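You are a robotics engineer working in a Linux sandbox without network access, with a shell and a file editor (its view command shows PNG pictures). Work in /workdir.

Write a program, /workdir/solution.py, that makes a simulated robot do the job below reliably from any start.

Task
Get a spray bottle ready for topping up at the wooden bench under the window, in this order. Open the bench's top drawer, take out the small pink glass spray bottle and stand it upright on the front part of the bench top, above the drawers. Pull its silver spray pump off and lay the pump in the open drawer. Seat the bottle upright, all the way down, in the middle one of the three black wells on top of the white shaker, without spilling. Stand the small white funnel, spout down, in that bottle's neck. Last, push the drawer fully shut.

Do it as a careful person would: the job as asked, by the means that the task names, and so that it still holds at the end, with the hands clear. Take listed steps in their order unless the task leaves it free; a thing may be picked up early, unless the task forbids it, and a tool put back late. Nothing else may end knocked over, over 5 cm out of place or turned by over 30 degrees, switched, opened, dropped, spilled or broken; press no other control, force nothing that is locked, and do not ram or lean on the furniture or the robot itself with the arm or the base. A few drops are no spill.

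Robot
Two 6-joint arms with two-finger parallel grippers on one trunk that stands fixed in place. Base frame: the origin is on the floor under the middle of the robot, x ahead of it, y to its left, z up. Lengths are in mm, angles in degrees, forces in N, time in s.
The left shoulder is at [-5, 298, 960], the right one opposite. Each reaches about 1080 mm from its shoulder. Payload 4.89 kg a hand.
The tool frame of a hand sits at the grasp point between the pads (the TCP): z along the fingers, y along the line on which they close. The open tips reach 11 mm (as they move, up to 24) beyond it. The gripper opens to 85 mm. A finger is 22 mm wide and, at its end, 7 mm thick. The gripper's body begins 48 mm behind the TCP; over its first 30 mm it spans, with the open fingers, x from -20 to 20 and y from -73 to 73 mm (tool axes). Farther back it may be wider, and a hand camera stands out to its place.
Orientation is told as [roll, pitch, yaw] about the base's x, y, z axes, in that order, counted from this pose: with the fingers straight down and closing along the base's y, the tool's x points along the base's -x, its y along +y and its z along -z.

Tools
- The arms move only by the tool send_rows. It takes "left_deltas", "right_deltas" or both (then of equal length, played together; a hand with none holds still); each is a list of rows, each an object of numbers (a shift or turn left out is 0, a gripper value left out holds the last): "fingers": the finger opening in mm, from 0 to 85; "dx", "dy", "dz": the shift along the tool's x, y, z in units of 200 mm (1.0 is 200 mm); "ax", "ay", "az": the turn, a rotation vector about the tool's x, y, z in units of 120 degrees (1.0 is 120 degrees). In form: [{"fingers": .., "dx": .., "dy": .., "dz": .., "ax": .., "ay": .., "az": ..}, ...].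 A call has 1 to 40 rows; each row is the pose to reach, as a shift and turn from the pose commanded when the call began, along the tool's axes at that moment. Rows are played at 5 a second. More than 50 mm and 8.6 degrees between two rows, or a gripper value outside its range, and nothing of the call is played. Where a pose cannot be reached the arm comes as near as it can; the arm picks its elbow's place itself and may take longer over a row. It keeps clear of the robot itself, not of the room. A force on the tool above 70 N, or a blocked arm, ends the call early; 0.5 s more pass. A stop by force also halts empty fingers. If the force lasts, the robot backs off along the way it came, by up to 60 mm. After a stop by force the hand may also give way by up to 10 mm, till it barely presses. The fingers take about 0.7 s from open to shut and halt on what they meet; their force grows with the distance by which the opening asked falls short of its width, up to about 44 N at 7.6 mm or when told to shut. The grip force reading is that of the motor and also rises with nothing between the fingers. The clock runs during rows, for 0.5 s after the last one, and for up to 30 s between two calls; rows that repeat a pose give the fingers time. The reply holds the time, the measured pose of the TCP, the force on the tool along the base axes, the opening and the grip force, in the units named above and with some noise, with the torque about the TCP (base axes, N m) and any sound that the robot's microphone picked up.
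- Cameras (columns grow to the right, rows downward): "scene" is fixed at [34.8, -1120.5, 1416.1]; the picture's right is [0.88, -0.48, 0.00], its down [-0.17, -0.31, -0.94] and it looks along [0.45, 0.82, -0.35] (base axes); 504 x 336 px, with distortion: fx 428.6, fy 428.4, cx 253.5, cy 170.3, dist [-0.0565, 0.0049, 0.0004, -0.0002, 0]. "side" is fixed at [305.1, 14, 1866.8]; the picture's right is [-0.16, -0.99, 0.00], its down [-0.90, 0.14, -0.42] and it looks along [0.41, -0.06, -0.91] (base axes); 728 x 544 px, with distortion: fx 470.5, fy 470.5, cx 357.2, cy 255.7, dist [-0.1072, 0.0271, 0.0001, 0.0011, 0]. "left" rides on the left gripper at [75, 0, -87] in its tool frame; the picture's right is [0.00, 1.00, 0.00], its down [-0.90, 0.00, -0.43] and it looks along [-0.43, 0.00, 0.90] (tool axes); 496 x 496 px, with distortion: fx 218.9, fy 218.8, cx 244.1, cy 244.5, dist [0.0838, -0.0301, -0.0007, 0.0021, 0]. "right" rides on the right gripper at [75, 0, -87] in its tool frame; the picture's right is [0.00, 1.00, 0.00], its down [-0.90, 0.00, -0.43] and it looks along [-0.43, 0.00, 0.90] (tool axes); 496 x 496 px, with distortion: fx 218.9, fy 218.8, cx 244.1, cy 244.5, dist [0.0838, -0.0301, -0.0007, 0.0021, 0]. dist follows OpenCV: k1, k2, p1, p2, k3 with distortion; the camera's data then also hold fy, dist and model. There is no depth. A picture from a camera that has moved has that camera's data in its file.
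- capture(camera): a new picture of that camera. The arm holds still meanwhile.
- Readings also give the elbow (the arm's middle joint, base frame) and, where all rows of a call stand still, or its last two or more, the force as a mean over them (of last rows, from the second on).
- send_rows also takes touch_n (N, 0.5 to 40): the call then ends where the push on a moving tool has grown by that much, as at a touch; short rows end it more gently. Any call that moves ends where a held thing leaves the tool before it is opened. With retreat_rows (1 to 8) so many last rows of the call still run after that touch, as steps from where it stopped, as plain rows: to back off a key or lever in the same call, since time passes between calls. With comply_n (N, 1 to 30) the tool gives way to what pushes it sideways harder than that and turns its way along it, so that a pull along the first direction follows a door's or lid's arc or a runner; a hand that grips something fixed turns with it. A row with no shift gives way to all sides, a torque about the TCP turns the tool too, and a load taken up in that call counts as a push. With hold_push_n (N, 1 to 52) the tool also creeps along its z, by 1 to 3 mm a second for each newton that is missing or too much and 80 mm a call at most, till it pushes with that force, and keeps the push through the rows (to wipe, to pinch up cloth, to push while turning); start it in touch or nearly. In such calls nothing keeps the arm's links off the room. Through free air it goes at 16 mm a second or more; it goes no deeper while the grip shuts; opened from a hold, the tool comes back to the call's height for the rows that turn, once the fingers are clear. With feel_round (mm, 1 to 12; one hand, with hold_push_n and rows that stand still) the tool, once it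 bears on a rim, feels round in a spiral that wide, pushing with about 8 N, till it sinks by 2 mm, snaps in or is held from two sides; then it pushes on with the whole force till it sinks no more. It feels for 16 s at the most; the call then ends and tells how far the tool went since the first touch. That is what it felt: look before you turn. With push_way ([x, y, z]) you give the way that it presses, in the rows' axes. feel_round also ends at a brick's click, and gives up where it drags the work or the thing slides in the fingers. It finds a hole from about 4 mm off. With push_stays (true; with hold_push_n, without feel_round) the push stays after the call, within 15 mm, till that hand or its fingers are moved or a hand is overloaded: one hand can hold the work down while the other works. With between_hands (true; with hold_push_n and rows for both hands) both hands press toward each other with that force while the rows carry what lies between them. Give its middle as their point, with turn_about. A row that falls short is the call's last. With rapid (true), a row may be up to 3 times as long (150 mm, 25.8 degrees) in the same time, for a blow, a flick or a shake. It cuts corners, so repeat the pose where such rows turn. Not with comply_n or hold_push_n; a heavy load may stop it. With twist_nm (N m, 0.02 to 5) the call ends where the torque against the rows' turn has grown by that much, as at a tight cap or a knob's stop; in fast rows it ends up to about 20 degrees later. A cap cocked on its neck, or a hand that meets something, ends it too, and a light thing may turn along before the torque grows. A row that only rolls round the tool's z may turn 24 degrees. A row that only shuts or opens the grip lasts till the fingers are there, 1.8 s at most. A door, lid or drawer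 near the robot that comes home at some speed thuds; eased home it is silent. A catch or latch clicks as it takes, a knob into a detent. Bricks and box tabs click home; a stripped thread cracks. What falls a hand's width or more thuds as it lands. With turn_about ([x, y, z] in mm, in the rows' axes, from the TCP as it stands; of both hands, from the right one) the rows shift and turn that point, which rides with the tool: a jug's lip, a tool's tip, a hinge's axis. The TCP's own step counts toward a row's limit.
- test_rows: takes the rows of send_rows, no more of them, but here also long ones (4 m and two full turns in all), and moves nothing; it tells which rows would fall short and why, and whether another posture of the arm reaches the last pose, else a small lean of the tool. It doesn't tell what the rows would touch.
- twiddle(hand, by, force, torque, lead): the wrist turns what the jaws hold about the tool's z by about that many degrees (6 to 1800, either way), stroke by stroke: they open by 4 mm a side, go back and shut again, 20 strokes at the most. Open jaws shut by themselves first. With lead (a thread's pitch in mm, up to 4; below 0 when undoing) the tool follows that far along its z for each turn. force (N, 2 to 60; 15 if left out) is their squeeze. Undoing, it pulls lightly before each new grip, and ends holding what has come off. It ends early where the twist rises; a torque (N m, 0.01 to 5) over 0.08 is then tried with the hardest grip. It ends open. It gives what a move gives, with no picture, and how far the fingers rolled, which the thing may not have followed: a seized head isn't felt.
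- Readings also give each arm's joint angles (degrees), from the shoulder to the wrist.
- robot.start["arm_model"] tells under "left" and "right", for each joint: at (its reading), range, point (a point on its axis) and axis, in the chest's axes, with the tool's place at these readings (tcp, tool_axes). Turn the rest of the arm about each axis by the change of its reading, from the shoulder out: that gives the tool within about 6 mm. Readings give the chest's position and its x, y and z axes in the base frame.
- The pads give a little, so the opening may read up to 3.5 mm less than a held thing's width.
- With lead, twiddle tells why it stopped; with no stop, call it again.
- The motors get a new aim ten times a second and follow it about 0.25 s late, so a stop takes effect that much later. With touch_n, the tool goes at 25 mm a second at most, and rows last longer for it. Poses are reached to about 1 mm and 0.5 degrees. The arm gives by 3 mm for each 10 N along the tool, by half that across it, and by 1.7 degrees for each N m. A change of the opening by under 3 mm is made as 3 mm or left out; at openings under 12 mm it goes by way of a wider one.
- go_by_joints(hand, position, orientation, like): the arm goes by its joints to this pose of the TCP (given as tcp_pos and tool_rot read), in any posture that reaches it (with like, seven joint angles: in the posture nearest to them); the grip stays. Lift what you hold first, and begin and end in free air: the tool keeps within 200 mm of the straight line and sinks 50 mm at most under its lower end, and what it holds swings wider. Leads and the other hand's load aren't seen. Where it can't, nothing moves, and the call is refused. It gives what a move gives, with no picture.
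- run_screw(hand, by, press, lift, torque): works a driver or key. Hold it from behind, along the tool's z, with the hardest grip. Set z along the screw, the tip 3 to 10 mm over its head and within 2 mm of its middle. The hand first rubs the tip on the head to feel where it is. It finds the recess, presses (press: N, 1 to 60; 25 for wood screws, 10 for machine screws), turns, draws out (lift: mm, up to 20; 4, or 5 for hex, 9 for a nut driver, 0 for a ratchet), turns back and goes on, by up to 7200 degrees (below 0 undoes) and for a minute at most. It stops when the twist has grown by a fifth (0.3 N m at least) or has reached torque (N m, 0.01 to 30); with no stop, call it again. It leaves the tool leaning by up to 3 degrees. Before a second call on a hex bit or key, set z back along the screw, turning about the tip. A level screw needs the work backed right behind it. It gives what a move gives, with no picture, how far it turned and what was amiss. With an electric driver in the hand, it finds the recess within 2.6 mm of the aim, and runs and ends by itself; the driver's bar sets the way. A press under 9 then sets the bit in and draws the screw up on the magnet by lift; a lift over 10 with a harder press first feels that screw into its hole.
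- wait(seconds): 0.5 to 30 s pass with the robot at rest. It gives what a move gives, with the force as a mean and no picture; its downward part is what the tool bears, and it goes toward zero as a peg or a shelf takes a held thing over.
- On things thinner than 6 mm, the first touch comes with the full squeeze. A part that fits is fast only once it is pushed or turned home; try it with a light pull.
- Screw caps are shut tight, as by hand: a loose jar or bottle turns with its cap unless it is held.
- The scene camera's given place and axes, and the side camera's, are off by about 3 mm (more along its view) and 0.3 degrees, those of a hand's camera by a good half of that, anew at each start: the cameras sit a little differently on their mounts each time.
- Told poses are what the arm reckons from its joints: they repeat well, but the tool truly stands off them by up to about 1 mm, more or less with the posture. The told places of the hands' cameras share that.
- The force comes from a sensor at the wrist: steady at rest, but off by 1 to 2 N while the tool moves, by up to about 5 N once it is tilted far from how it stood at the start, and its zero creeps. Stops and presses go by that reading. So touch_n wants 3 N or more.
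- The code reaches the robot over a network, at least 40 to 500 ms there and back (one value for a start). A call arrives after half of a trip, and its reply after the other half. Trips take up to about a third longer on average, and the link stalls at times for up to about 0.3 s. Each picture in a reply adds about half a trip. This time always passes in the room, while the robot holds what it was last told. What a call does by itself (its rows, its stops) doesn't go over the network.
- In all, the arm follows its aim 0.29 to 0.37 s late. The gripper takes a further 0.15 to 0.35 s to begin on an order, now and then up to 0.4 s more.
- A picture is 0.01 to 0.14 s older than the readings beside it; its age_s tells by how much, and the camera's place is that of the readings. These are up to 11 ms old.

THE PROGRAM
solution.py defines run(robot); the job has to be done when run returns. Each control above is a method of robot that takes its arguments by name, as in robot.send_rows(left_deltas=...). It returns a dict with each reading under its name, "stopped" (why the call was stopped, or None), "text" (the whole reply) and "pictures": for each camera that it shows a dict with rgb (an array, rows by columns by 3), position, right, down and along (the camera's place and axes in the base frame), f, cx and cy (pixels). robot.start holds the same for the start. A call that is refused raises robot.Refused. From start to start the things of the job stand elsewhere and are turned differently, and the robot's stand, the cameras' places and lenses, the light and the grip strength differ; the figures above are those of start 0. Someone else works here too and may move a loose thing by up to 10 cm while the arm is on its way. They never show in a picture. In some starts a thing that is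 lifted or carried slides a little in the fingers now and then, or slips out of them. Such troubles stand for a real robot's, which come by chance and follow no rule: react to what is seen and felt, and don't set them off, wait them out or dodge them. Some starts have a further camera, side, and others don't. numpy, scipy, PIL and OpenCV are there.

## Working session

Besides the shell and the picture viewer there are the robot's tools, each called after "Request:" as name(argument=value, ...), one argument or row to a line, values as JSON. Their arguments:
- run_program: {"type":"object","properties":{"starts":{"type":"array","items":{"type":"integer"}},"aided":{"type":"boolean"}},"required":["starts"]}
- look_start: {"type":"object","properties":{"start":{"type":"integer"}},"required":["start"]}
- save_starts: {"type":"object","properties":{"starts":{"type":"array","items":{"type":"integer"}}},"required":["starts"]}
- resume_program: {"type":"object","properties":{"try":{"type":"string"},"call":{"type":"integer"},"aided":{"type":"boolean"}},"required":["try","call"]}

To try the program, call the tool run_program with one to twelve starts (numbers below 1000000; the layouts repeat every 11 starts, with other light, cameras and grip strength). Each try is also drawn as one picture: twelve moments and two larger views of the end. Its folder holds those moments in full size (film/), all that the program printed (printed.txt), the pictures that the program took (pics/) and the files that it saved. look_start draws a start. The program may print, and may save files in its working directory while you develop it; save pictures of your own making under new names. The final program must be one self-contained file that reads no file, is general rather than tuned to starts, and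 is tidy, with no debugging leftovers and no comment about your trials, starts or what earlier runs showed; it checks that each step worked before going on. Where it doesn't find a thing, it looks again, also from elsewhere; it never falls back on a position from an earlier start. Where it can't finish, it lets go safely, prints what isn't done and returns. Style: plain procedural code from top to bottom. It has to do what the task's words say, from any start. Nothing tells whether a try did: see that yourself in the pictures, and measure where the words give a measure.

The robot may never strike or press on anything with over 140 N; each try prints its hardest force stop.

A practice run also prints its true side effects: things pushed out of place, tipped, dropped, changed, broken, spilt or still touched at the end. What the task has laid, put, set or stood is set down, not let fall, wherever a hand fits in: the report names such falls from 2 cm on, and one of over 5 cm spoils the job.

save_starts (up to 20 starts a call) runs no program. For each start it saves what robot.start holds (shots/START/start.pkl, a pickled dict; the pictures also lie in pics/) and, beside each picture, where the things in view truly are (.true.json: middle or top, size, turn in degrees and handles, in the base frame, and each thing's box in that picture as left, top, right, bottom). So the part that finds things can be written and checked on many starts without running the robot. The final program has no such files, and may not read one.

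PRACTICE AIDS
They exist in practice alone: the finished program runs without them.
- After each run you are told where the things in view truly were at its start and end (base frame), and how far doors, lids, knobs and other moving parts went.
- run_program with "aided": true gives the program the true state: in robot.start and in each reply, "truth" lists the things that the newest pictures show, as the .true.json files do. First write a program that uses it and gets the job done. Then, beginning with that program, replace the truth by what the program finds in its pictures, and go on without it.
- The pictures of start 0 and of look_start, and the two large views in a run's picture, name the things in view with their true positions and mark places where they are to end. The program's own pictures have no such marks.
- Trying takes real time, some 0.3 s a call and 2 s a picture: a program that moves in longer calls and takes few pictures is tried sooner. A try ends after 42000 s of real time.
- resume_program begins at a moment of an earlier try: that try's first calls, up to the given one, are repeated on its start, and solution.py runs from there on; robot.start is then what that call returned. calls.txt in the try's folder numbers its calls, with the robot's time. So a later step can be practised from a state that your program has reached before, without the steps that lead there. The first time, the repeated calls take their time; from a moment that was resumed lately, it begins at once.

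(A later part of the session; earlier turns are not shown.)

```bash
cd /workdir/dev && cat p2.py
```

```text
# ---------------------------------------------------------------- pictures

def hand_depth(origin, rays, hands):
    """Distance along each ray to the nearest gripper, which is taken as a few boxes."""
    depth = np.full(rays.shape[:2], 1e4)
    for tcp, axes, width in hands:
        half = width / 2
        tip = 12 + 13 * np.sqrt(max(0, 1 - (width / 85) ** 2))
        boxes = [([-21, -50, -200], [21, 50, -47]), ([-38, -45, -200], [38, 45, -70])]
        for side in (-1, 1):
            boxes.append(([-13, side * half, -25], [13, side * (half + 13), tip]))
            boxes.append(([-20, side * half, -90], [20, side * 85, -18]))
        start, slowness = (origin - tcp) @ axes, 1 / (rays @ axes + 1e-9)
        for low, high in boxes:
            a, b = (low - start) * slowness, (high - start) * slowness
            near, far = np.minimum(a, b).max(-1), np.maximum(a, b).min(-1)
            depth = np.where((far > near) & (near > 0), np.minimum(depth, near), depth)
    return depth.astype(np.float32)


def make_view(picture, origin, axes, hands):
    """A picture made ready for matching: edge directions, colour maps and what the hands hide."""
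    rgb = cv2.GaussianBlur(picture["rgb"].astype(np.float32), (0, 0), 0.8)
    r, g, b = np.log(rgb + 10).transpose(2, 0, 1)
    light = (r + g + b) / 3
    colour = np.dstack([light, 1.2 * (r - g), 1.2 * (g - b)])
    gx, gy = cv2.Sobel(colour, -1, 1, 0) / 8, cv2.Sobel(colour, -1, 0, 1) / 8
    xx, yy, xy = [cv2.GaussianBlur(m.sum(-1), (0, 0), 0.6) for m in (gx * gx, gy * gy, gx * gy)]
    lens = np.array([[picture["f"], 0, picture["cx"]],
                     [0, picture.get("fy", picture["f"]), picture["cy"]], [0, 0, 1.0]])
    dist = np.array(picture.get("dist", np.zeros(5)), float)
    rows, columns = light.shape
    pixels = np.dstack(np.meshgrid(np.arange(0.5, columns, 2), np.arange(0.5, rows, 2)))
    flat = cv2.undistortPoints(pixels.reshape(-1, 1, 2), lens, dist).reshape(pixels.shape)
    rays = unit(np.dstack([flat, np.ones(flat.shape[:2])])) @ axes
    depth = cv2.erode(hand_depth(origin, rays, hands), np.ones((3, 3)))
    return {"origin": origin, "axes": axes, "lens": lens, "dist": dist,
            "edges": np.dstack([xx - yy, 2 * xy]) / (xx + yy + 0.05 ** 2)[..., None],
            "hands": cv2.resize(depth, (columns, rows), interpolation=cv2.INTER_NEAREST),
            "dark": -light,
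            "white": light - 1.5 * np.abs(r - b),
            "brass": (g - b) - (r - g) + 0.4 * light,
            "magenta": 2 * np.clip(r + b - 2 * g, 0, 0.5),
            "pink": 0.5 * light + np.minimum(r - g, 0.3) - 2 * (g - b)}


def project(view, points):
    """Pixel positions of points."""
    local = (points - view["origin"]) @ view["axes"].T
    depth = np.maximum(local[..., 2], 1)
    x, y = np.clip(local[..., 0] / depth, -1.5, 1.5), np.clip(local[..., 1] / depth, -1.5, 1.5)
    k1, k2, p1, p2, k3 = view["dist"]
    r2 = x * x + y * y
    radial = 1 + r2 * (k1 + r2 * (k2 + r2 * k3))
    bent = np.stack([x * radial + 2 * p1 * x * y + p2 * (r2 + 2 * x * x),
                     y * radial + 2 * p2 * x * y + p1 * (r2 + 2 * y * y)], -1)
    return (bent * np.diag(view["lens"])[:2] + view["lens"][:2, 2]).astype(np.float32)


def sample(image, pixels, mode=cv2.INTER_LINEAR):
    """Values of an image at pixel positions; zero outside of it."""
    count = pixels.size // 2
    table = np.pad(pixels.reshape(-1, 2), ((0, -count % 1024), (0, 0))).reshape(-1, 1024, 2)
    values = cv2.remap(image, table, None, mode).reshape((-1,) + image.shape[2:])
    return values[:count].reshape(pixels.shape[:-1] + image.shape[2:])


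def in_sight(view, points, pixels):
    """Which points lie in the picture and are not behind a gripper."""
    distance = np.linalg.norm(points - view["origin"], axis=-1)
    return distance < sample(view["hands"], pixels, cv2.INTER_NEAREST)


# ---------------------------------------------------------------- matching shapes

def round_frame(foot, axis, eye):
    """For round things: the ways toward the eye and across, and the eye's distance and height."""
    height = ((eye - foot) * axis).sum(-1, keepdims=True)
    level = eye - foot - height * axis
    distance = np.linalg.norm(level, axis=-1, keepdims=True) + 1e-6
    toward = level / distance
    return toward[:, None], np.cross(axis, toward)[:, None], distance, height


def outline(shape, foot, axis, eye):
    """Points, directions and weights of the edges that a round thing shows to an eye."""
    toward, across, distance, height = round_frame(foot, axis, eye)
    axis, foot = np.broadcast_to(axis, foot.shape)[:, None], foot[:, None]
    parts = []
    for kind, weight, *size in shape:
        if kind == "wall":
            r0, z0, r1, z1 = size
            slope, share = (r1 - r0) / (z1 - z0), np.tile(np.arange(0.5, 6) / 6, 2)[:, None]
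            cos = (r0 + slope * (height - z0)) / distance
            sin = np.sqrt(np.maximum(1 - cos ** 2, 0)) * np.repeat([1, -1], 6)
            out = toward * np.clip(cos, -1, 1)[..., None] + across * sin[..., None]
            parts.append((foot + out * (r0 + (r1 - r0) * share) + axis * (z0 + (z1 - z0) * share),
                          unit(out * slope + axis), (sin != 0) * weight * np.hypot(r1 - r0, z1 - z0) / 6))
        else:
            r, z, slope = size
            angle = np.arange(0.5, 20) * np.pi / 10
            cos, sin = np.cos(angle)[:, None], np.sin(angle)[:, None]
            facing = distance * cos.T - r - slope * (height - z) > 0
            shown = {"ring": facing | True, "near": facing, "far": ~facing, "rim": facing | (height < z)}[kind]
            parts.append((foot + (toward * cos + across * sin) * r + axis * z,
                          across * cos - toward * sin, shown * weight * r * np.pi / 10))
    return [np.concatenate(column, 1) for column in zip(*parts)]


def edge_match(views, edges_for):
    """How well the pictures' edges run along a model's, from -1 to 1, for each of its poses."""
    agreed, shown = 0, 0.15 * len(views)
    for view in views:
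        points, ways, weights = edges_for(view["origin"])
        pixels = project(view, points)
        dx, dy = np.moveaxis(project(view, points + 0.5 * ways) - pixels, -1, 0)
        length2, edges = dx * dx + dy * dy + 1e-9, sample(view["edges"], pixels)
        agreement = (edges[..., 0] * (dy * dy - dx * dx) - edges[..., 1] * 2 * dx * dy) / length2
        weights = weights * np.sqrt(length2)
        weights = weights / (weights.sum(-1, keepdims=True) + 1e-9) * in_sight(view, points, pixels)
        agreed, shown = agreed + (agreement * weights).sum(-1), shown + weights.sum(-1)
    return agreed / shown


def colour_match(views, colour, pairs_for):
    """How much more of a colour a model's inner points show than their outer partners, -1 to 1."""
    more, shown = 0, 0.15 * len(views)
    for view in views:
        inner, outer = pairs_for(view["origin"])
        a, b = project(view, inner), project(view, outer)
        both = in_sight(view, inner, a) & in_sight(view, outer, b)
        contrast = np.tanh(2 * (sample(view[colour], a) - sample(view[colour], b)))
        more, shown = more + (contrast * both).mean(-1), shown + both.mean(-1)
    return more / shown


def round_edges(views, shape, foot, axis=UP):
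    return edge_match(views, lambda eye: outline(shape, foot, axis, eye))


def round_colour(views, colour, inner, outer, foot, axis=UP):
    return colour_match(views, colour, lambda eye: [outline(s, foot, axis, eye)[0] for s in (inner, outer)])


def placed(points, poses):
    """Model points moved to each of the poses (x, y, z, yaw)."""
    x, y, z = np.asarray(points, float).T
    cos, sin = np.cos(np.radians(poses[:, 3:])), np.sin(np.radians(poses[:, 3:]))
    return np.stack([x * cos - y * sin, x * sin + y * cos, z + 0 * cos], -1) + poses[:, None, :3]


def lattice(*ranges):
    """All combinations of the values given for each coordinate."""
    return np.stack(np.meshgrid(*[np.atleast_1d(r) for r in ranges], indexing="ij"), -1).astype(float)


def scores_of(score, poses):
    flat = poses.reshape(-1, poses.shape[-1])
    return np.concatenate([score(flat[i:i + 4000]) for i in range(0, len(flat), 4000)]).reshape(poses.shape[:-1])


def refine(score, pose, steps):
    """Climb from a pose to the nearest best score; a step of zero keeps that coordinate."""
    moves = lattice(*[[0, -step, step] if step else [0] for step in steps]).reshape(-1, len(steps))
    pose, scale = np.array(pose, float), 1.0
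    for _ in range(40):
        values = score(pose + moves * scale)
        best = values.argmax()
        pose = pose + moves[best] * scale
        scale *= 0.5 if best == 0 else 1
        if scale < 0.1:
            break
    return pose, values[best]


def peaks(score, poses, apart=5):
    """The poses of a lattice at which the score is locally best, the best first."""
    values = scores_of(score, poses)
    top = values == maximum_filter(values, apart)
    order = np.argsort(-values[top])
    return poses[top][order], values[top][order]


def best_fit(score, poses, steps):
    """The best pose and its score, from a search over a lattice."""
    return max((refine(score, pose, steps) for pose in peaks(score, poses)[0][:4]), key=lambda fit: fit[1])


# ---------------------------------------------------------------- the things of the job

def handle_score(views, poses, edge=True):
    """A brass bar on two legs, under the bench's edge; the pose is the middle of the bar."""
    bar, legs = np.linspace(-52, 52, 7), [(x, side) for x in (12, 18, 24) for side in (-1, 1)]
    inner = [(0, y, 0) for y in bar] * 2 + [(x, side * 60, 0) for x, side in legs] * 2
    outer = [(x, y, 0) for x in (-12, 12) for y in bar] + [(x, side * y, 0) for y in (46, 74) for x, side in legs]
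    along = way(poses[:, 3] + 90)
    value = (2 * colour_match(views, "brass", lambda eye: (placed(inner, poses), placed(outer, poses)))
             + 2 * round_edges(views, HANDLE_BAR, poses[:, :3], along)
             + sum(round_edges(views, HANDLE_LEG, poses[:, :3] + y * along, way(poses[:, 3])) for y in (-61, 61))) / 6
    if edge:
        line = placed([(HANDLE_OVERHANG, y, BENCH_TOP - HANDLE_HEIGHT) for y in around(0, 300, 40)], poses)
        value = 0.8 * value + 0.2 * edge_match(views, lambda eye: (line, along[:, None], 1))
    return value


def rack_score(views, poses):
    """The rims of the black rack and its three wells; the pose is the middle of its top."""
    points, ways, inner, outer = [], [], [], []
    for x, y0, y1 in RACK_RIMS:
        for share in np.linspace(0.15, 0.85, 4):
            points += [(side * x, y0 + (y1 - y0) * share, 0) for side in (-1, 1)]
            points += [(x * (2 * share - 1), y, 0) for y in (y0, y1)]
            ways += [(0, 1, 0), (0, 1, 0), (1, 0, 0), (1, 0, 0)]
    for share in np.linspace(-0.9, 0.9, 5):
        inner += [(31, 89 * share, 0), (36 * share, 84, 0), (36 * share, -84, 0)]
        outer += [(41, 89 * share, 0), (36 * share, 94, 0), (36 * share, -94, 0)]
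    points, ways = placed(points, poses), placed(ways, poses) - poses[:, None, :3]
    return (2 * edge_match(views, lambda eye: (points, ways, 1))
            + colour_match(views, "dark", lambda eye: (placed(inner, poses), placed(outer, poses)))) / 3


def glass_score(views, foot, axis=UP):
    """The pink tint of the bottle's body."""
    inner = [("wall", 1, 17, 5, 17, 50), ("wall", 1, 17, 42, 12, 58), ("near", 1, 17, 3, 0)]
    outer = [("wall", 1, 23, 5, 23, 50), ("wall", 1, 24, 44, 18, 62), ("near", 1, 23, -2, 0)]
    return round_colour(views, "magenta", inner, outer, foot, axis)


def closed_bottle_score(views, foot, axis=UP):
    """The bottle with its silver pump on."""
    silver = round_colour(views, "white", [("ring", 1, 9, 77.5, 0)], [("ring", 1, 16, 75, 0)], foot, axis)
    return (4 * round_edges(views, BODY + PUMP, foot, axis) + silver + 2 * glass_score(views, foot, axis)) / 7


def mouth_score(views, foot, axis=UP):
    """The bright pink ring of the bottle's open mouth."""
    ring = [("ring", 1, 6.6, BOTTLE_HEIGHT, 0)] * 2
    beside = [("ring", 1, radius, BOTTLE_HEIGHT, 0) for radius in (2.5, 11)]
    return (round_edges(views, MOUTH, foot, axis) + round_colour(views, "pink", ring, beside, foot, axis)) / 2


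def open_bottle_score(views, foot, axis=UP):
    return (2 * mouth_score(views, foot, axis) + round_edges(views, BODY, foot, axis)
            + 2 * glass_score(views, foot, axis)) / 5


def pump_score(views, foot, axis):
    """The pump by itself, with its white tube; foot is where the bottle's would be."""
    tube = round_colour(views, "white", [("wall", 1, 0.1, 13, 0.1, 66)], [("wall", 1, 5, 13, 5, 66)], foot, axis)
    return (round_edges(views, PUMP + TUBE, foot, axis) + tube) / 2


def funnel_score(views, mouth, axis=UP):
    """The white funnel; the axis runs from the middle of its mouth to its spout."""
    inner = [("near", 1, 20, 3, 0), ("wall", 1, 20, 3, 2, 27), ("wall", 1, 0.5, 31, 0.5, 50)]
    outer = [("near", 1, 29, -2, 0), ("wall", 1, 27, 4, 8, 31), ("wall", 1, 7.5, 33, 6.5, 52)]
    return (round_edges(views, FUNNEL, mouth, axis) + round_colour(views, "white", inner, outer, mouth, axis)) / 2


def standing(score, views, near, reach):
    """Place and score of the best match for an upright thing within reach of a place."""
    places = lattice(around(near[0], reach, 3), around(near[1], reach, 3), near[2])
    return best_fit(lambda foot: score(views, foot), places, (1, 1, 0))


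def held(score, views, hand, point, axis):
    """Point, axis and score of a thing in a hand, which may have slid and swung between the pads."""
    place, axes = pose(hand)

    def posed(slides):
        swings = Rotation.from_rotvec(slides[:, 3:] * axes[:, 1], degrees=True)
        return place + swings.apply(point - place) + slides[:, :3] @ axes.T, swings.apply(axis)

    slides = lattice(around(0, 14, 2), 0, around(0, 14, 2), around(0, 24, 4))
    slide, value = best_fit(lambda slides: score(views, *posed(slides)), slides, (1, 1, 1, 2))
    points, turned = posed(slide[None])
    return points[0], turned[0], value


def closest(score, views, point, axis):
    """Point, axis and score of the best match near a pose, with both ends of the thing free to move."""
    frame = tool_axes(axis, np.roll(axis, 1) * (1, 1, -1)).T

    def posed(shifts):
        return point + shifts[:, :3] @ frame, unit(50 * axis + (shifts[:, 3:] - shifts[:, :2]) @ frame[:2])

    shift, value = refine(lambda shifts: score(views, *posed(shifts)), np.zeros(5), np.ones(5))
    points, turned = posed(shift[None])
    return points[0], turned[0], value
```

```bash
cd /workdir/dev && cat p3.py
```

```text
# ---------------------------------------------------------------- room for the hands

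def drawer_front():
    """Where the inside of the open drawer begins."""
    return state["handle"][0] + HANDLE_TO_INSIDE


def hand_balls(hand, places, axes, width):
    """Middles and radii of balls that cover a gripper, its camera and the arm's wrist, at each pose."""
    balls = [(0, 0, -80, 40), (0, 0, -120, 40), (0, 0, -170, 42), (0, 0, -242, 55), (75, 0, -100, 30),
             (-36, 0, -100, 26), (-36, 0, -130, 26)]
    for side in (-1, 1):
        balls += [(0, side * (width / 2 + 5), 8, 14), (0, side * (width / 2 + 10), -15, 14),
                  (0, side * (width * 0.35 + 26), -35, 17), (0, side * (width * 0.15 + 43), -58, 20)]
    balls = np.array(balls, float)
    middles = places[:, None] + np.einsum("...ij,kj->...ki", axes, balls[:, :3])
    wrist = middles[:, 3]
    leftward = unit(np.cross(UP, wrist - in_bench_frame(SHOULDERS[hand])))
    backward = unit(np.cross(leftward, axes[..., 2]))
    outward = leftward * np.sign(SHOULDERS[hand][1])
    joints = [wrist + back * backward + out * outward for back, out in ((80, 0), (145, 0), (100, 90), (100, 165))]
    return np.concatenate([middles, np.stack(joints, 1)], 1), np.r_[balls[:, 3], [46] * 4]


def hand_room(hand, places, axes, width):
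    """The gap that a hand at each of these poses leaves to the drawer's walls, the bench and its things."""
    middles, radii = hand_balls(hand, places, axes, width)
    front, half = drawer_front(), DRAWER_HALF_WIDTH
    boxes = [((front - 22, -half - 35, 0), (front, half + 35, DRAWER_RIM)),
             ((front, half, 0), (0, half + 15, DRAWER_RIM)), ((front, -half - 15, 0), (0, -half, DRAWER_RIM)),
             ((0, -999, BENCH_UNDERSIDE), (999, 999, BENCH_TOP)), ((15, -999, BENCH_TOP), (999, 999, BENCH_TOP + 95))]
    return np.min([length(middles - np.clip(middles, *box)) - radii for box in boxes], axis=(0, 2))


def drawer_floor(step):
    return lattice(np.arange(drawer_front() + 10, 40, step), around(0, DRAWER_HALF_WIDTH - 10, step), DRAWER_FLOOR)


def drawer_views(robot, hand, sides):
    """Views of the open drawer's floor from above."""
    middle = drawer_front() / 2
    return [look_from(robot, hand, (middle + 30 + 30 * (i % 2), y, 965), aim(0, 90)) for i, y in enumerate(sides)]


def pump_spot(views):
    """Place and heading for the tool that leave the pump and the fingers most room between the caps."""
    caps, values = peaks(lambda foot: round_edges(views, CAP, foot), drawer_floor(2.5), 9)
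    gaps = KDTree(caps[values > 0.4 * np.median(values[:10]), :2])
    discs = [(5, 0, 14), (-11, 0, 8)] + [(along, 0, 3) for along in range(17, 72, 9)]
    discs += [(along, side * across, 10) for along, across in ((10, 20), (-6, 21), (-14, 25)) for side in (-1, 1)]
    discs = np.array(discs, float)
    poses = lattice(np.arange(drawer_front(), -60, 4), around(20, 130, 4), DRAWER_FLOOR + 24, range(-120, -69, 10))
    poses = poses.reshape(-1, 4)
    middles = placed(discs * (1, 1, 0), poses)[..., :2]
    to_caps = (gaps.query(middles)[0] - 12.5 - discs[:, 2]).min(-1)
    to_walls = np.minimum(DRAWER_HALF_WIDTH - np.abs(middles[..., 1]), middles[..., 0] - drawer_front()).min(-1)
    axes = aim(poses[:, 3], PUMP_PITCH, True)
    on_the_way = [hand_room("left", poses[:, :3] + rise * UP, axes, 36) - 8 for rise in range(0, 160, 25)]
    room = np.min([to_caps, to_walls - 15, *on_the_way], axis=0)
    best = room.argmax()
    check(room[best] > 2, "no free place for the pump is seen in the drawer")
    return poses[best, :3], poses[best, 3], room[best]


# ---------------------------------------------------------------- the drawer

def find_bench(robot):
    """Find the top drawer's handle and set the bench frame by it."""
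    go(robot, "right", in_bench_frame(PARKING["right"]), aim(0, 90), 85)
    places = lattice(np.arange(420, 850, 4), np.arange(-550, 250, 8), HANDLE_HEIGHT, around(0, 12, 6))
    views = [look_from(robot, "left", (440, 0, 1180), aim(0, 80), 85)]
    for place in ((420, -200, 1120), (480, 150, 1200), (460, -280, 1200)):
        views = [views[-1], look_from(robot, "left", place, aim(0, 75))]
        found, value = best_fit(lambda poses: handle_score(views, poses), places, (2, 2, 0, 0.5))
        if value > 0.5:
            break
    check(value > 0.5, "the top drawer's handle is not seen")
    ahead = way(found[3])
    state["turn"] = np.column_stack([ahead, np.cross(UP, ahead), UP])
    state["origin"] = np.r_[found[:2], 0] + HANDLE_OVERHANG * ahead
    state["handle"] = in_bench_frame(found[:3])
    see_handle(robot)
    state["origin"] = state["origin"] + (state["handle"][0] + HANDLE_OVERHANG) * ahead
    state["handle"][0] = -HANDLE_OVERHANG


def handle_grip():
    """Place and axes of the left tool on the handle."""
    axes = tool_axes(way(0, 50) + (0, -0.36, 0), np.array([0, 1, 0]))
    return state["handle"] + (0, 15, 0) - 8 * axes[:, 2], axes


def see_handle(robot):
    """From just in front of the handle, see how far out it stands."""
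    for offset in ((-20, 0, 30), (-50, 30, 90), (-20, -40, 130)):
        place, axes = handle_grip()
        views = [look_from(robot, "left", place - 80 * axes[:, 2] + offset, axes, 26)]
        x, y, z = state["handle"]
        places = lattice(around(x, 45, 3), around(y, 12, 4), z, 0)
        found, value = best_fit(lambda poses: handle_score(views, poses, edge=False), places, (1, 1, 0, 0))
        if value > 0.5:
            state["handle"] = np.array([found[0], y, z])
            return
    raise Trouble("the drawer's handle is not seen")


def take_handle(robot):
    place, axes = handle_grip()
    go(robot, "left", place - 40 * axes[:, 2], axes)
    go(robot, "left", place, axes, step=8, touch_n=12)
    grip(robot, "left", 0)
    check(holds("left", 9.6), "the fingers missed the handle")


def slide_drawer(robot, distance, **options):
    """Move the handle that the left hand holds along the runners, and keep track of it."""
    start = pose("left")[0]
    stopped = move(robot, "left", start + (distance, 0, 0), **options)
    state["handle"] = state["handle"] + (pose("left")[0][0] - start[0], 0, 0)
    check(holds("left", 9.6), "the handle slipped out of the fingers")
    return stopped


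def leave_handle(robot):
    grip(robot, "left", 26)
    back_off(robot, "left", 50)
    see_handle(robot)


def open_drawer(robot):
    if "handle" in state:
        see_handle(robot)
    else:
        find_bench(robot)
    goal = max(-HANDLE_OVERHANG - DRAWER_PULL, NEAREST_HANDLE - state["origin"][0])
    take_handle(robot)
    slide_drawer(robot, goal - state["handle"][0], step=10, comply_n=10)
    leave_handle(robot)
    check(state["handle"][0] < goal + 20, "the drawer did not come out far enough")
    move(robot, "left", state["handle"] + (-20, 200, 285))
    park(robot, "left")


def shut_drawer(robot):
    go(robot, "left", (state["handle"][0] + 60, 150, 1120), aim(0, 90))
    see_handle(robot)
    take_handle(robot)
    rest = -HANDLE_OVERHANG - state["handle"][0]
    if rest > 30:
        slide_drawer(robot, rest - 25, step=10, comply_n=10)
    for _ in range(3):
        slide_drawer(robot, -HANDLE_OVERHANG + 8 - state["handle"][0], step=1.5, touch_n=20)
        if state["handle"][0] > -HANDLE_OVERHANG - 1.5:
            break
    leave_handle(robot)
    check(state["handle"][0] > -HANDLE_OVERHANG - 2, "the drawer is not fully shut")
    park(robot, "left")


# ---------------------------------------------------------------- the bottle

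def hover(robot, hand, score, place, pose_for, fingers):
    """Come to rest over an upright thing, following it if it has been moved; gives its place."""
    for _ in range(4):
        views = [look_from(robot, hand, *pose_for(place), fingers)]
        found, value = standing(score, views, place, 110)
        check(value > 0.25, "the thing is no longer where it was seen")
        if length(found - place) < 8:
            return found
        place = found
    raise Trouble("the thing does not stay in one place")


def over_bottle(foot):
    """The plainest pose from which to take the bottle from above that keeps the hand off the furniture."""
    axes = aim(0, 80)
    if foot[2] < BENCH_TOP:
        choices = [aim(heading, pitch) for heading in (0, -45, 45, -90, 90, 150) for pitch in (90, 75, 65, 55)]
        paths = [foot + 44 * UP - np.arange(10, 100, 20)[:, None] * axes[:, 2] for axes in choices]
        axes = choices[np.argmax([min(15, hand_room("right", *both, 64).min()) for both in zip(paths, choices)])]
    return foot + 44 * UP - 90 * axes[:, 2], axes


def find_bottle(robot, score):
    """Where the bottle stands, in the drawer or on the bench."""
    for sides in ((-80, 0, 80), (130, 40, -130)):
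        views = drawer_views(robot, "right", sides)
        foot, value = best_fit(lambda foot: score(views, foot), drawer_floor(3), (1, 1, 0))
        if value > 0.25:
            return foot
        views = [look_from(robot, "right", (70, y / 2 + 40, 1120), aim(0, 85)) for y in sides]
        foot, value = standing(score, views, (90, 40, BENCH_TOP), 200)
        if value > 0.25:
            return foot
    raise Trouble("the pink bottle is not seen standing anywhere")


def carry_to_front(robot, score, foot):
    """Take the bottle from above and stand it near the bench's front edge."""
    spot = np.array([50.0, 60.0, BENCH_TOP])
    foot = hover(robot, "right", score, foot, over_bottle, 64)
    axes = pose("right")[1]
    place = foot + 44 * UP - 10 * axes[:, 2]
    go(robot, "right", place - 70 * axes[:, 2])
    go(robot, "right", place, step=10, touch_n=8)
    grip(robot, "right", 0)
    check(holds("right", BOTTLE_WIDTH), "the fingers missed the bottle")
    go_by(robot, "right", 36 * UP, step=12)
    look(robot, "right")
    if foot[2] < BENCH_TOP:
        go_by(robot, "right", (min(0, -60 - foot[0]), 0, 0), step=12)
        go_by(robot, "right", (BENCH_TOP - DRAWER_FLOOR) * UP, step=20)
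    axes = aim(0, np.degrees(np.arcsin(min(1, -axes[2, 2]))))
    place = spot + 44 * UP - 10 * axes[:, 2]
    go(robot, "right", place + 30 * UP, axes, step=25)
    look(robot, "right")
    height = lower(robot, "right", place[2], 15)
    check(height < place[2] + 25, "the bottle did not come down on the bench")
    grip(robot, "right", 66)
    back_off(robot, "right", 80)
    return spot


def bottle_at_front(robot, score):
    """See to it that the bottle stands at the front of the bench; gives its place."""
    foot = state.pop("bottle", None)
    for _ in range(4):
        foot = find_bottle(robot, score) if foot is None else foot
        if foot[2] == BENCH_TOP:
            foot = hover(robot, "right", score, foot, over_bottle, 70)
            if 30 < foot[0] < 62 and 20 < foot[1] < 110:
                state["bottle"] = foot
                return foot
        foot = carry_to_front(robot, score, foot)
    raise Trouble("the bottle does not stay at the front of the bench")


def stand_bottle(robot):
    bottle_at_front(robot, closed_bottle_score)


def take_from_side(robot, score, foot, axes, height):
    """Take the standing bottle with the right hand, at this height over its foot."""
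    along = axes[:, 2]
    place = foot + height * UP - 10 * along
    heading = np.degrees(np.arctan2(along[1], along[0]))
    go(robot, "right", foot - 110 * way(heading, 30) + 85 * UP, aim(heading, 45), 70)
    views = [look_from(robot, "right", place - 60 * along, axes)]
    found, value = standing(score, views, foot, 6)
    check(value > 0.17, "the bottle is no longer where it was seen")
    go(robot, "right", place, axes, step=10, touch_n=8)
    grip(robot, "right", 0)
    check(holds("right", BOTTLE_WIDTH), "the fingers missed the bottle")


def pull_pump(robot):
    """The right hand holds the bottle low down while the left one pulls the pump up by its collar."""
    foot = bottle_at_front(robot, closed_bottle_score)
    take_from_side(robot, closed_bottle_score, foot, aim(35, 24), 24)
    holding = pose("right")[0]
    axes = aim(-90, 35)
    place = foot + 77 * UP - 11 * axes[:, 2]
    go(robot, "left", place - 70 * axes[:, 2] + 60 * UP, axes, 40)
    go(robot, "left", place - 45 * axes[:, 2], axes)
    go(robot, "left", place, axes, step=8, touch_n=10)
    grip(robot, "left", 0)
    check(holds("left", COLLAR_WIDTH), "the fingers missed the pump's collar")
    go(robot, "left", place + 20 * UP, step=2)
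    check(holds("left", COLLAR_WIDTH) and holds("right", BOTTLE_WIDTH), "the pump did not come off")
    go(robot, "left", place + 85 * UP, step=10)
    go(robot, "left", (-80, 150, place[2] + 80), step=25)
    lower(robot, "right", holding[2], 5)
    grip(robot, "right", 70)
    back_off(robot, "right", 70)
    park(robot, "right")


def lay_pump(robot):
    go(robot, "left", (-90, 130, 1020), aim(-60, 80))
    views = drawer_views(robot, "left", (90, 20, -50))
    place, heading, room = pump_spot(views)
    axes = aim(heading, PUMP_PITCH, True)
    go(robot, "left", place + 220 * UP, axes)
    go(robot, "left", place + 40 * UP, step=20, touch_n=10)
    look(robot, "left")
    height = lower(robot, "left", place[2] + 2, 12)
    check(height < place[2] + 12, "the pump did not come down on the drawer's floor")
    grip(robot, "left", 34)
    go_by(robot, "left", 60 * UP, step=12)
    go_by(robot, "left", 160 * UP)
    grip(robot, "left", 85)
    views = drawer_views(robot, "left", (0, 80))
    poses = lattice(around(place[0], 60, 4), around(place[1], 60, 4), DRAWER_FLOOR + 12, range(0, 360, 6), 0)
    found, value = best_fit(lambda p: pump_score(views, p[:, :3] - 73 * way(p[:, 3], p[:, 4]), way(p[:, 3], p[:, 4])), poses, (1, 1, 0, 2, 3))
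    check(value > 0.0, "the pump is not seen in the drawer")
    park(robot, "left")


def find_well(robot):
    """The middle of the floor of the rack's middle well."""
    for y in (60, 220, -100):
        views = [look_from(robot, "right", (130, y, 1200), aim(0, 70), 85)]
        poses = lattice(np.arange(150, 430, 4), around(y, 220, 4), RACK_TOP, around(0, 10, 10))
        found, value = best_fit(lambda poses: rack_score(views, poses), poses, (2, 2, 0, 2))
        if value > 0.45:
            views.append(look_from(robot, "right", found[:3] + (-70, 0, 130), aim(0, 65)))
            found, value = refine(lambda poses: rack_score(views, poses), found, (2, 2, 0, 1))
            go(robot, "right", (90, found[1], 1150), aim(0, 70))
            if value > 0.45:
                return np.r_[found[:2], WELL_FLOOR]
    raise Trouble("the shaker's wells are not seen")


def watch_well(robot):
    """Bring the left hand's camera to where it sees the middle well from the side."""
    axes = aim(-42, 32)
    place = state["well"] + BOTTLE_HEIGHT * UP - 225 * way(-58, 24) - axes @ (75, 0, -87)
    if length(pose("left")[0] - place) > 10:
        go(robot, "left", place + (-60, 40, 30), axes, 20)
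        go(robot, "left", place, axes)


def seat_bottle(robot):
    well = state["well"] = find_well(robot)
    foot = bottle_at_front(robot, open_bottle_score)
    axes = aim(10, 25)
    take_from_side(robot, open_bottle_score, foot, axes, 54)
    offset = pose("right")[0] - foot
    watch_well(robot)
    go_by(robot, "right", 25 * UP, step=10)
    go(robot, "right", np.r_[foot[:2] + offset[:2], RACK_TOP + 22 + offset[2]], step=15)
    go(robot, "right", np.r_[well[:2], RACK_TOP + 22] + offset, axes, step=20)
    views = [look(robot, hand) for hand in ("left", "right")]
    now = held(open_bottle_score, views, "right", pose("right")[0] - offset, UP)
    height = lower(robot, "right", WELL_FLOOR + offset[2], 10)
    check(height < WELL_FLOOR + offset[2] + 6, "the bottle did not go down into the well")
    grip(robot, "right", 58)
    go_by(robot, "right", 10 * UP - 60 * axes[:, 2], step=12)
    see_seated(robot)
    park(robot, "right")
    park(robot, "left")


def see_seated(robot):
    """Check that the bottle stands on the floor of the middle well, and note just where."""
    well = state["well"]
    views = [look_from(robot, "right", well + (-45, y, 150), aim(heading, 50), 70) for y, heading in ((10, -10), (-25, 25))]
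    views.append(look(robot, "left"))
    foot, value = standing(open_bottle_score, views, well, 12)
    closest(open_bottle_score, views, foot, UP)
    check(value > 0.22 and length(foot - well) < 10, "the bottle is not seen seated in the middle well")
    state["seated"] = foot


# ---------------------------------------------------------------- the funnel

def find_funnel(robot):
    """Where the funnel stands on its mouth."""
    for y in (340, 150, 500):
        views = [look_from(robot, "left", (40, y + side, 1130), aim(0, 85), 85) for side in (-40, 40)]
        places = lattice(np.arange(10, 260, 3), around(y, 210, 3), BENCH_TOP)
        mouth, value = best_fit(lambda mouth: funnel_score(views, mouth), places, (1, 1, 0))
        if value > 0.5:
            return mouth
    raise Trouble("the funnel is not seen")


def tab_heading(views, mouth):
    """Which way the tab on the funnel's rim points."""
    poses = lattice(*mouth, range(0, 360, 4)).reshape(-1, 4)
    inner = [(x, y, 1) for x in (27, 30) for y in (-1.5, 1.5)]
    outer = [(x, y, 1) for x in (27, 30) for y in (-9, 9)]
    return poses[colour_match(views, "white", lambda eye: (placed(inner, poses), placed(outer, poses))).argmax(), 3]


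def take_funnel(robot):
    """Take the funnel by its spout, with its tab away from where the other hand will take hold."""
    mouth = hover(robot, "left", funnel_score, find_funnel(robot), lambda place: (place + 135 * UP, aim(0, 85)), 40)
    views = [look(robot, "left")]
    tab = way(tab_heading(views, mouth))
    axes = aim(next(heading for heading in (0, -30, 30, -60, 55) if way(heading) @ tab > -0.6), 72)
    views.append(look_from(robot, "left", mouth + 40 * UP - 60 * axes[:, 2], axes))
    found, value = standing(funnel_score, views[1:], mouth, 30)
    check(value > 0.4 and length(found - mouth) < 8, "the funnel is no longer where it was seen")
    mouth = standing(funnel_score, views, mouth, 6)[0]
    go(robot, "left", mouth + 41 * UP - 14 * axes[:, 2], axes, step=8, touch_n=8)
    grip(robot, "left", 14)
    grip(robot, "left", SPOUT_WIDTH - 3.5)
    check(holds("left", SPOUT_WIDTH), "the fingers missed the funnel's spout")
    place, axes = pose("left")
    return ((mouth - place) @ axes) * (1, 0, 1), UP @ axes


def hand_over(robot, mouth, axis):
    """The left hand holds the funnel level; the right one pinches its wall, which keeps it round."""
    meeting, giving, camera_side = np.array([85.0, 160.0, BENCH_TOP + 95]), aim(-90, 25, True), way(180)
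    go_by(robot, "left", 70 * UP, step=15)
    go(robot, "left", (75, 260, 1030), aim(0, 90))
    go(robot, "left", meeting - giving @ mouth + (0, 20, 30), giving)
    go(robot, "left", meeting - giving @ mouth, giving)
    go(robot, "right", meeting + (-30, -130, 150), tool_axes(way(90, 60), camera_side), 22)
    go(robot, "right", meeting + (0, -75, 60), tool_axes(way(90, 28), camera_side))
    views = [look(robot, "left"), look(robot, "right")]
    mouth, axis, value = held(funnel_score, views, "left", meeting, giving @ axis)
    check(value > 0.4, "the funnel is not seen in the left hand")
    mouth[0] = pose("left")[0][0]
    rise = np.degrees(np.arcsin(axis[2]))
    wall, outward = way(90, FUNNEL_SLANT - rise), way(90, FUNNEL_SLANT - rise - 90)
    place = mouth + FUNNEL_RADIUS * way(90, -rise - 90) - 14 * wall - 1.3 * outward
    go(robot, "right", place - 25 * wall, tool_axes(wall, camera_side))
    go(robot, "right", place, step=8)
    for width in (13, 0):
        grip(robot, "right", width)
    check(holds("right", FUNNEL_WALL + 1), "the fingers missed the funnel's wall")
    grip(robot, "left", 26)
    back_off(robot, "left", 70)
    place, axes = pose("right")
    return (mouth - place) @ axes, axis @ axes


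def aligned(view, foot):
    """The view, shifted so that it shows the bottle's mouth just where it is taken to be."""
    sideways = tool_axes(foot + BOTTLE_HEIGHT * UP - view["origin"], UP)[:, :2].T
    shift, value = best_fit(lambda shifts: open_bottle_score([view], foot + shifts @ sideways),
                            lattice(around(0, 8, 1), around(0, 8, 1)), (0.5, 0.5))
    shift, value = refine(lambda shifts: mouth_score([view], foot + shifts @ sideways), shift, (0.5, 0.5))
    check(value > 0.2, "the bottle's mouth is not seen")
    return dict(view, origin=view["origin"] - shift @ sideways)


def place_funnel(robot):
    foot = state["seated"]
    neck = foot + BOTTLE_HEIGHT * UP
    mouth, axis = hand_over(robot, *take_funnel(robot))
    park(robot, "left")
    go_by(robot, "right", 60 * UP, step=20)
    go(robot, "right", (130, neck[1], neck[2] + 90), tool_axes(way(10, 90 - FUNNEL_SLANT), way(-80)), step=25)
    watch_well(robot)
    for gap in (20, 8, 6, 6, 6):
        axes = pose("right")[1]
        upright = Rotation.align_vectors([-UP], [axes @ axis])[0].as_matrix() @ axes
        go(robot, "right", neck + (gap + FUNNEL_LENGTH) * UP - upright @ mouth, upright, step=15)
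        views = [aligned(look(robot, hand), foot) for hand in ("left", "right")]
        place, axes = pose("right")
        point, down, value = closest(funnel_score, views, *held(funnel_score, views, "right", place + axes @ mouth, axes @ axis)[:2])
        check(value > 0.3, "the funnel is not seen in the right hand")
        mouth, axis = (point - place) @ axes, down @ axes
        miss = length((point + FUNNEL_LENGTH * down - neck)[:2])
        if gap < 10 and miss < 1.2:
            break
    check(miss < 2.5, "the spout does not come over the neck")
    shift = neck - (point + FUNNEL_LENGTH * down)
    go_by(robot, "right", shift + 3 * UP)
    goal = pose("right")[0][2] - 3 - SPOUT_IN_NECK
    height = lower(robot, "right", goal, 2)
    views = [look(robot, hand) for hand in ("left", "right")]
    check(height < goal + 8, "the spout did not go into the neck")
    grip(robot, "right", 16)
    back_off(robot, "right", 45)
    views = [look(robot, hand) for hand in ("left", "right")]
    closest(funnel_score, views, neck + (FUNNEL_LENGTH - SPOUT_IN_NECK) * UP, -UP)
    go_by(robot, "left", (-60, 40, 30))
    park(robot, "left")
    park(robot, "right")


# ---------------------------------------------------------------- the job

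def clear_hands(robot):
    for hand in ("left", "right"):
        place, axes = pose(hand)
        if length(place - in_bench_frame(PARKING[hand])) > 20:
            grip(robot, hand, min(85, max(26, opening(hand) + 15)))
            move(robot, hand, place - 50 * axes[:, 2] + 10 * UP, step=15)
            park(robot, hand)


STEPS = (open_drawer, stand_bottle, pull_pump, lay_pump, seat_bottle, place_funnel, shut_drawer)


def run(robot):
    state.update(readings=dict(robot.start), origin=np.zeros(3), turn=np.eye(3))
    state.update(globals().get("PRESET", {}))
    for step in STEPS:
        for _ in range(3):
            try:
                step(robot)
                break
            except Trouble as trouble:
                print("TROUBLE", step.__name__, trouble)
                for hand in ("left", "right"):
                    look(robot, hand)
                robot.capture(camera="scene")
                if "no longer" not in str(trouble):
                    return
                clear_hands(robot)
        else:
            return
```

```bash
cd /workdir/dev && cat tail.py key.sh pre.py lv.py show.py
```

```text
# ---- dev logging
import sys, pickle, time
np.set_printoptions(precision=1, suppress=True, linewidth=200)
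_log = {'n': 0, 'pics': 0}
import builtins
def print(*a):
    t = ' '.join(str(x) for x in a)
    with open('log.txt', 'a') as f: f.write(t + '\n')
    if not (t[:1].isdigit() or t.startswith('    =')) or 'crack' in t or 'thud' in t: builtins.print(_log['n'], t[:60] + ' ' + t[60:][-110:])
def _who(k=2):
    f = sys._getframe(k); names = []
    while f and f.f_code.co_name != 'run':
        if f.f_code.co_name not in ('<lambda>', '<listcomp>', '<genexpr>', 'send', 'move', 'go', 'go_by', 'look', 'look_from', '_fit', '_wrap'): names.append(f.f_code.co_name)
        f = f.f_back
    return '<'.join(names[:3])
def _truth(r):
    out = []
    for t in r.get('truth', []):
        if t['name'] in ('funnel', 'spray pump', 'spray flacon'):
            c = in_bench_frame(t['centre'])
            if min(length(c[:2] - p) for p in ((60, -120), (129, -173), (60, 550), (39, 687))) > 14 or t['name'] == 'funnel': out.append(f"{t['name'][-6:]} {c} y{t['yaw']} t{t['tilt']}")
        elif 'handles' in t and 'top closure' in t['name'] and 'handle' in _who(3): out.append(f"handle {in_bench_frame(t['handles'][0])} now {t['now']}")
        elif 'well' in t['name'] and 'well' in _who(3): out.append(f"well {in_bench_frame(t['top'])}")
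    return ' | '.join(out)
class _Proxy:
    def __init__(s, robot): s.r = robot; s.start = robot.start; s.Refused = robot.Refused
    def __getattr__(s, k): return getattr(s.r, k)
    def send_rows(s, **kw):
        r = s.r.send_rows(**kw); _log['n'] += 1; h = 'left' if 'left_deltas' in kw else 'right'; o = 'right' if h == 'left' else 'left'
        x = [l[:200] for l in r['text'].split('\n') if l and not l.startswith(('left_', 'right_', 'chest', 't:')) and 'joints allow' not in l]
        print(f"{_log['n']} {_who()} {h[0]} t{r['t']} {in_bench_frame(r[h + '_tcp_pos'])} F{np.array(r[h + '_wrist_force'])} w{r[h + '_gripper_width']}/{r[h + '_gripper_force']}"
              + (f" other F{np.array(r[o + '_wrist_force'])} w{r[o + '_gripper_width']}/{r[o + '_gripper_force']}" if r[o + '_gripper_width'] < 80 else '') + (f" >> {x}" if x else ''))
        return r
    def capture(s, camera):
        r = s.r.capture(camera=camera); _log['n'] += 1
        print(f"{_log['n']} {_who()} PIC {camera} {_truth(r)}")
        pic = dict(r['pictures'][camera]); pic['rgb'] = cv2.imencode('.png', np.ascontiguousarray(pic['rgb']))[1]
        with open('views.pkl', 'ab') as f:
            pickle.dump(dict(n=_log['n'], who=_who(), cam=camera, pic=pic, truth=r.get('truth'), origin=state['origin'], turn=state['turn'],
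                             hands=[(*pose(h), opening(h)) for h in ('left', 'right')]), f)
        return r
def _wrap(name, fmt):
    inner = globals()[name]
    def _fit(*a, **k):
        t = time.time(); r = inner(*a, **k)
        if not (name in ('refine', 'best_fit') and sys._getframe(1).f_code.co_name in ('<genexpr>', 'held', 'closest')): print(f"    = {name} {_who()} {fmt(r)} ({time.time() - t:.1f}s)")
        return r
    globals()[name] = _fit
for _n in ('best_fit', 'refine'): _wrap(_n, lambda r: f"{r[0]} score {r[1]:.2f}")
for _n in ('held', 'closest'): _wrap(_n, lambda r: f"{r[0]} axis {np.round(r[1], 3).tolist()} score {r[2]:.2f}")
_wrap('pump_spot', str); _wrap('tab_heading', str)
_run = run
def run(robot): _run(_Proxy(robot))
#!/bin/bash
# key.sh RUN pattern
for f in /workdir/runs/$1*/log.txt; do echo "== $(basename $(dirname $f))"; grep -E "$2" $f | sed -E 's/<[a-z_<]+//; s/ t[0-9]+\.[0-9]//; s/ \([0-9.]+s\)//; s/ +/ /g; s/stopped in row [0-9]+ \([a-z]+ hand\): the force on the tool changed.*/TOUCH/' | cut -c1-${3:-170}; done
from lv import *
import sys
e=load(sys.argv[1])[-1]
print("\nPRESET=dict(origin=np.array(%s),turn=np.array(%s),%s)\nSTEPS=STEPS[%s:]"%(e['origin'].tolist(),e['turn'].tolist(),sys.argv[3],sys.argv[2]))
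from t import *
def load(run):
    out=[]
    with open(glob.glob(f'/workdir/runs/{run}*/views.pkl')[0],'rb') as f:
        while True:
            try: out.append(pickle.load(f))
            except EOFError: return out
def view(e):
    p=dict(e['pic']); p['rgb']=cv2.imdecode(p['rgb'],1)
    v=make_view(p,(np.array(p['position'])-e['origin'])@e['turn'],np.array([p['right'],p['down'],p['along']])@e['turn'],e['hands']); v['rgb']=p['rgb']; return v
def true(e,name,key='centre'):
    return [((np.array(t[key],float).reshape(-1)[:3]-e['origin'])@e['turn'],t) for t in e['truth'] or [] if t['name']==name]
from lv import *
import sys
run=sys.argv[1]; E=load(run); ns=[int(a) for a in sys.argv[3:]]; sc=float(sys.argv[2])
ims=[]
for e in E:
    if e['n'] in ns or not ns:
        im=cv2.imdecode(e['pic']['rgb'],1); c=np.zeros((496,496,3),np.uint8); c[:im.shape[0],:496]=im[:496,:496]; im=cv2.resize(c,None,fx=sc,fy=sc,interpolation=cv2.INTER_AREA if sc<1 else cv2.INTER_CUBIC)
        cv2.putText(im,f"{e['n']} {e['cam']} {e['who'][:22]}",(3,12),0,.4,(0,255,0)); ims.append(im)
k=int(2000//ims[0].shape[1]); ims+=[ims[0]*0]*(-len(ims)%k if len(ims)>k else 0)
save('m.png',np.vstack([np.hstack(ims[i:i+k]) for i in range(0,len(ims),k)]))
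```

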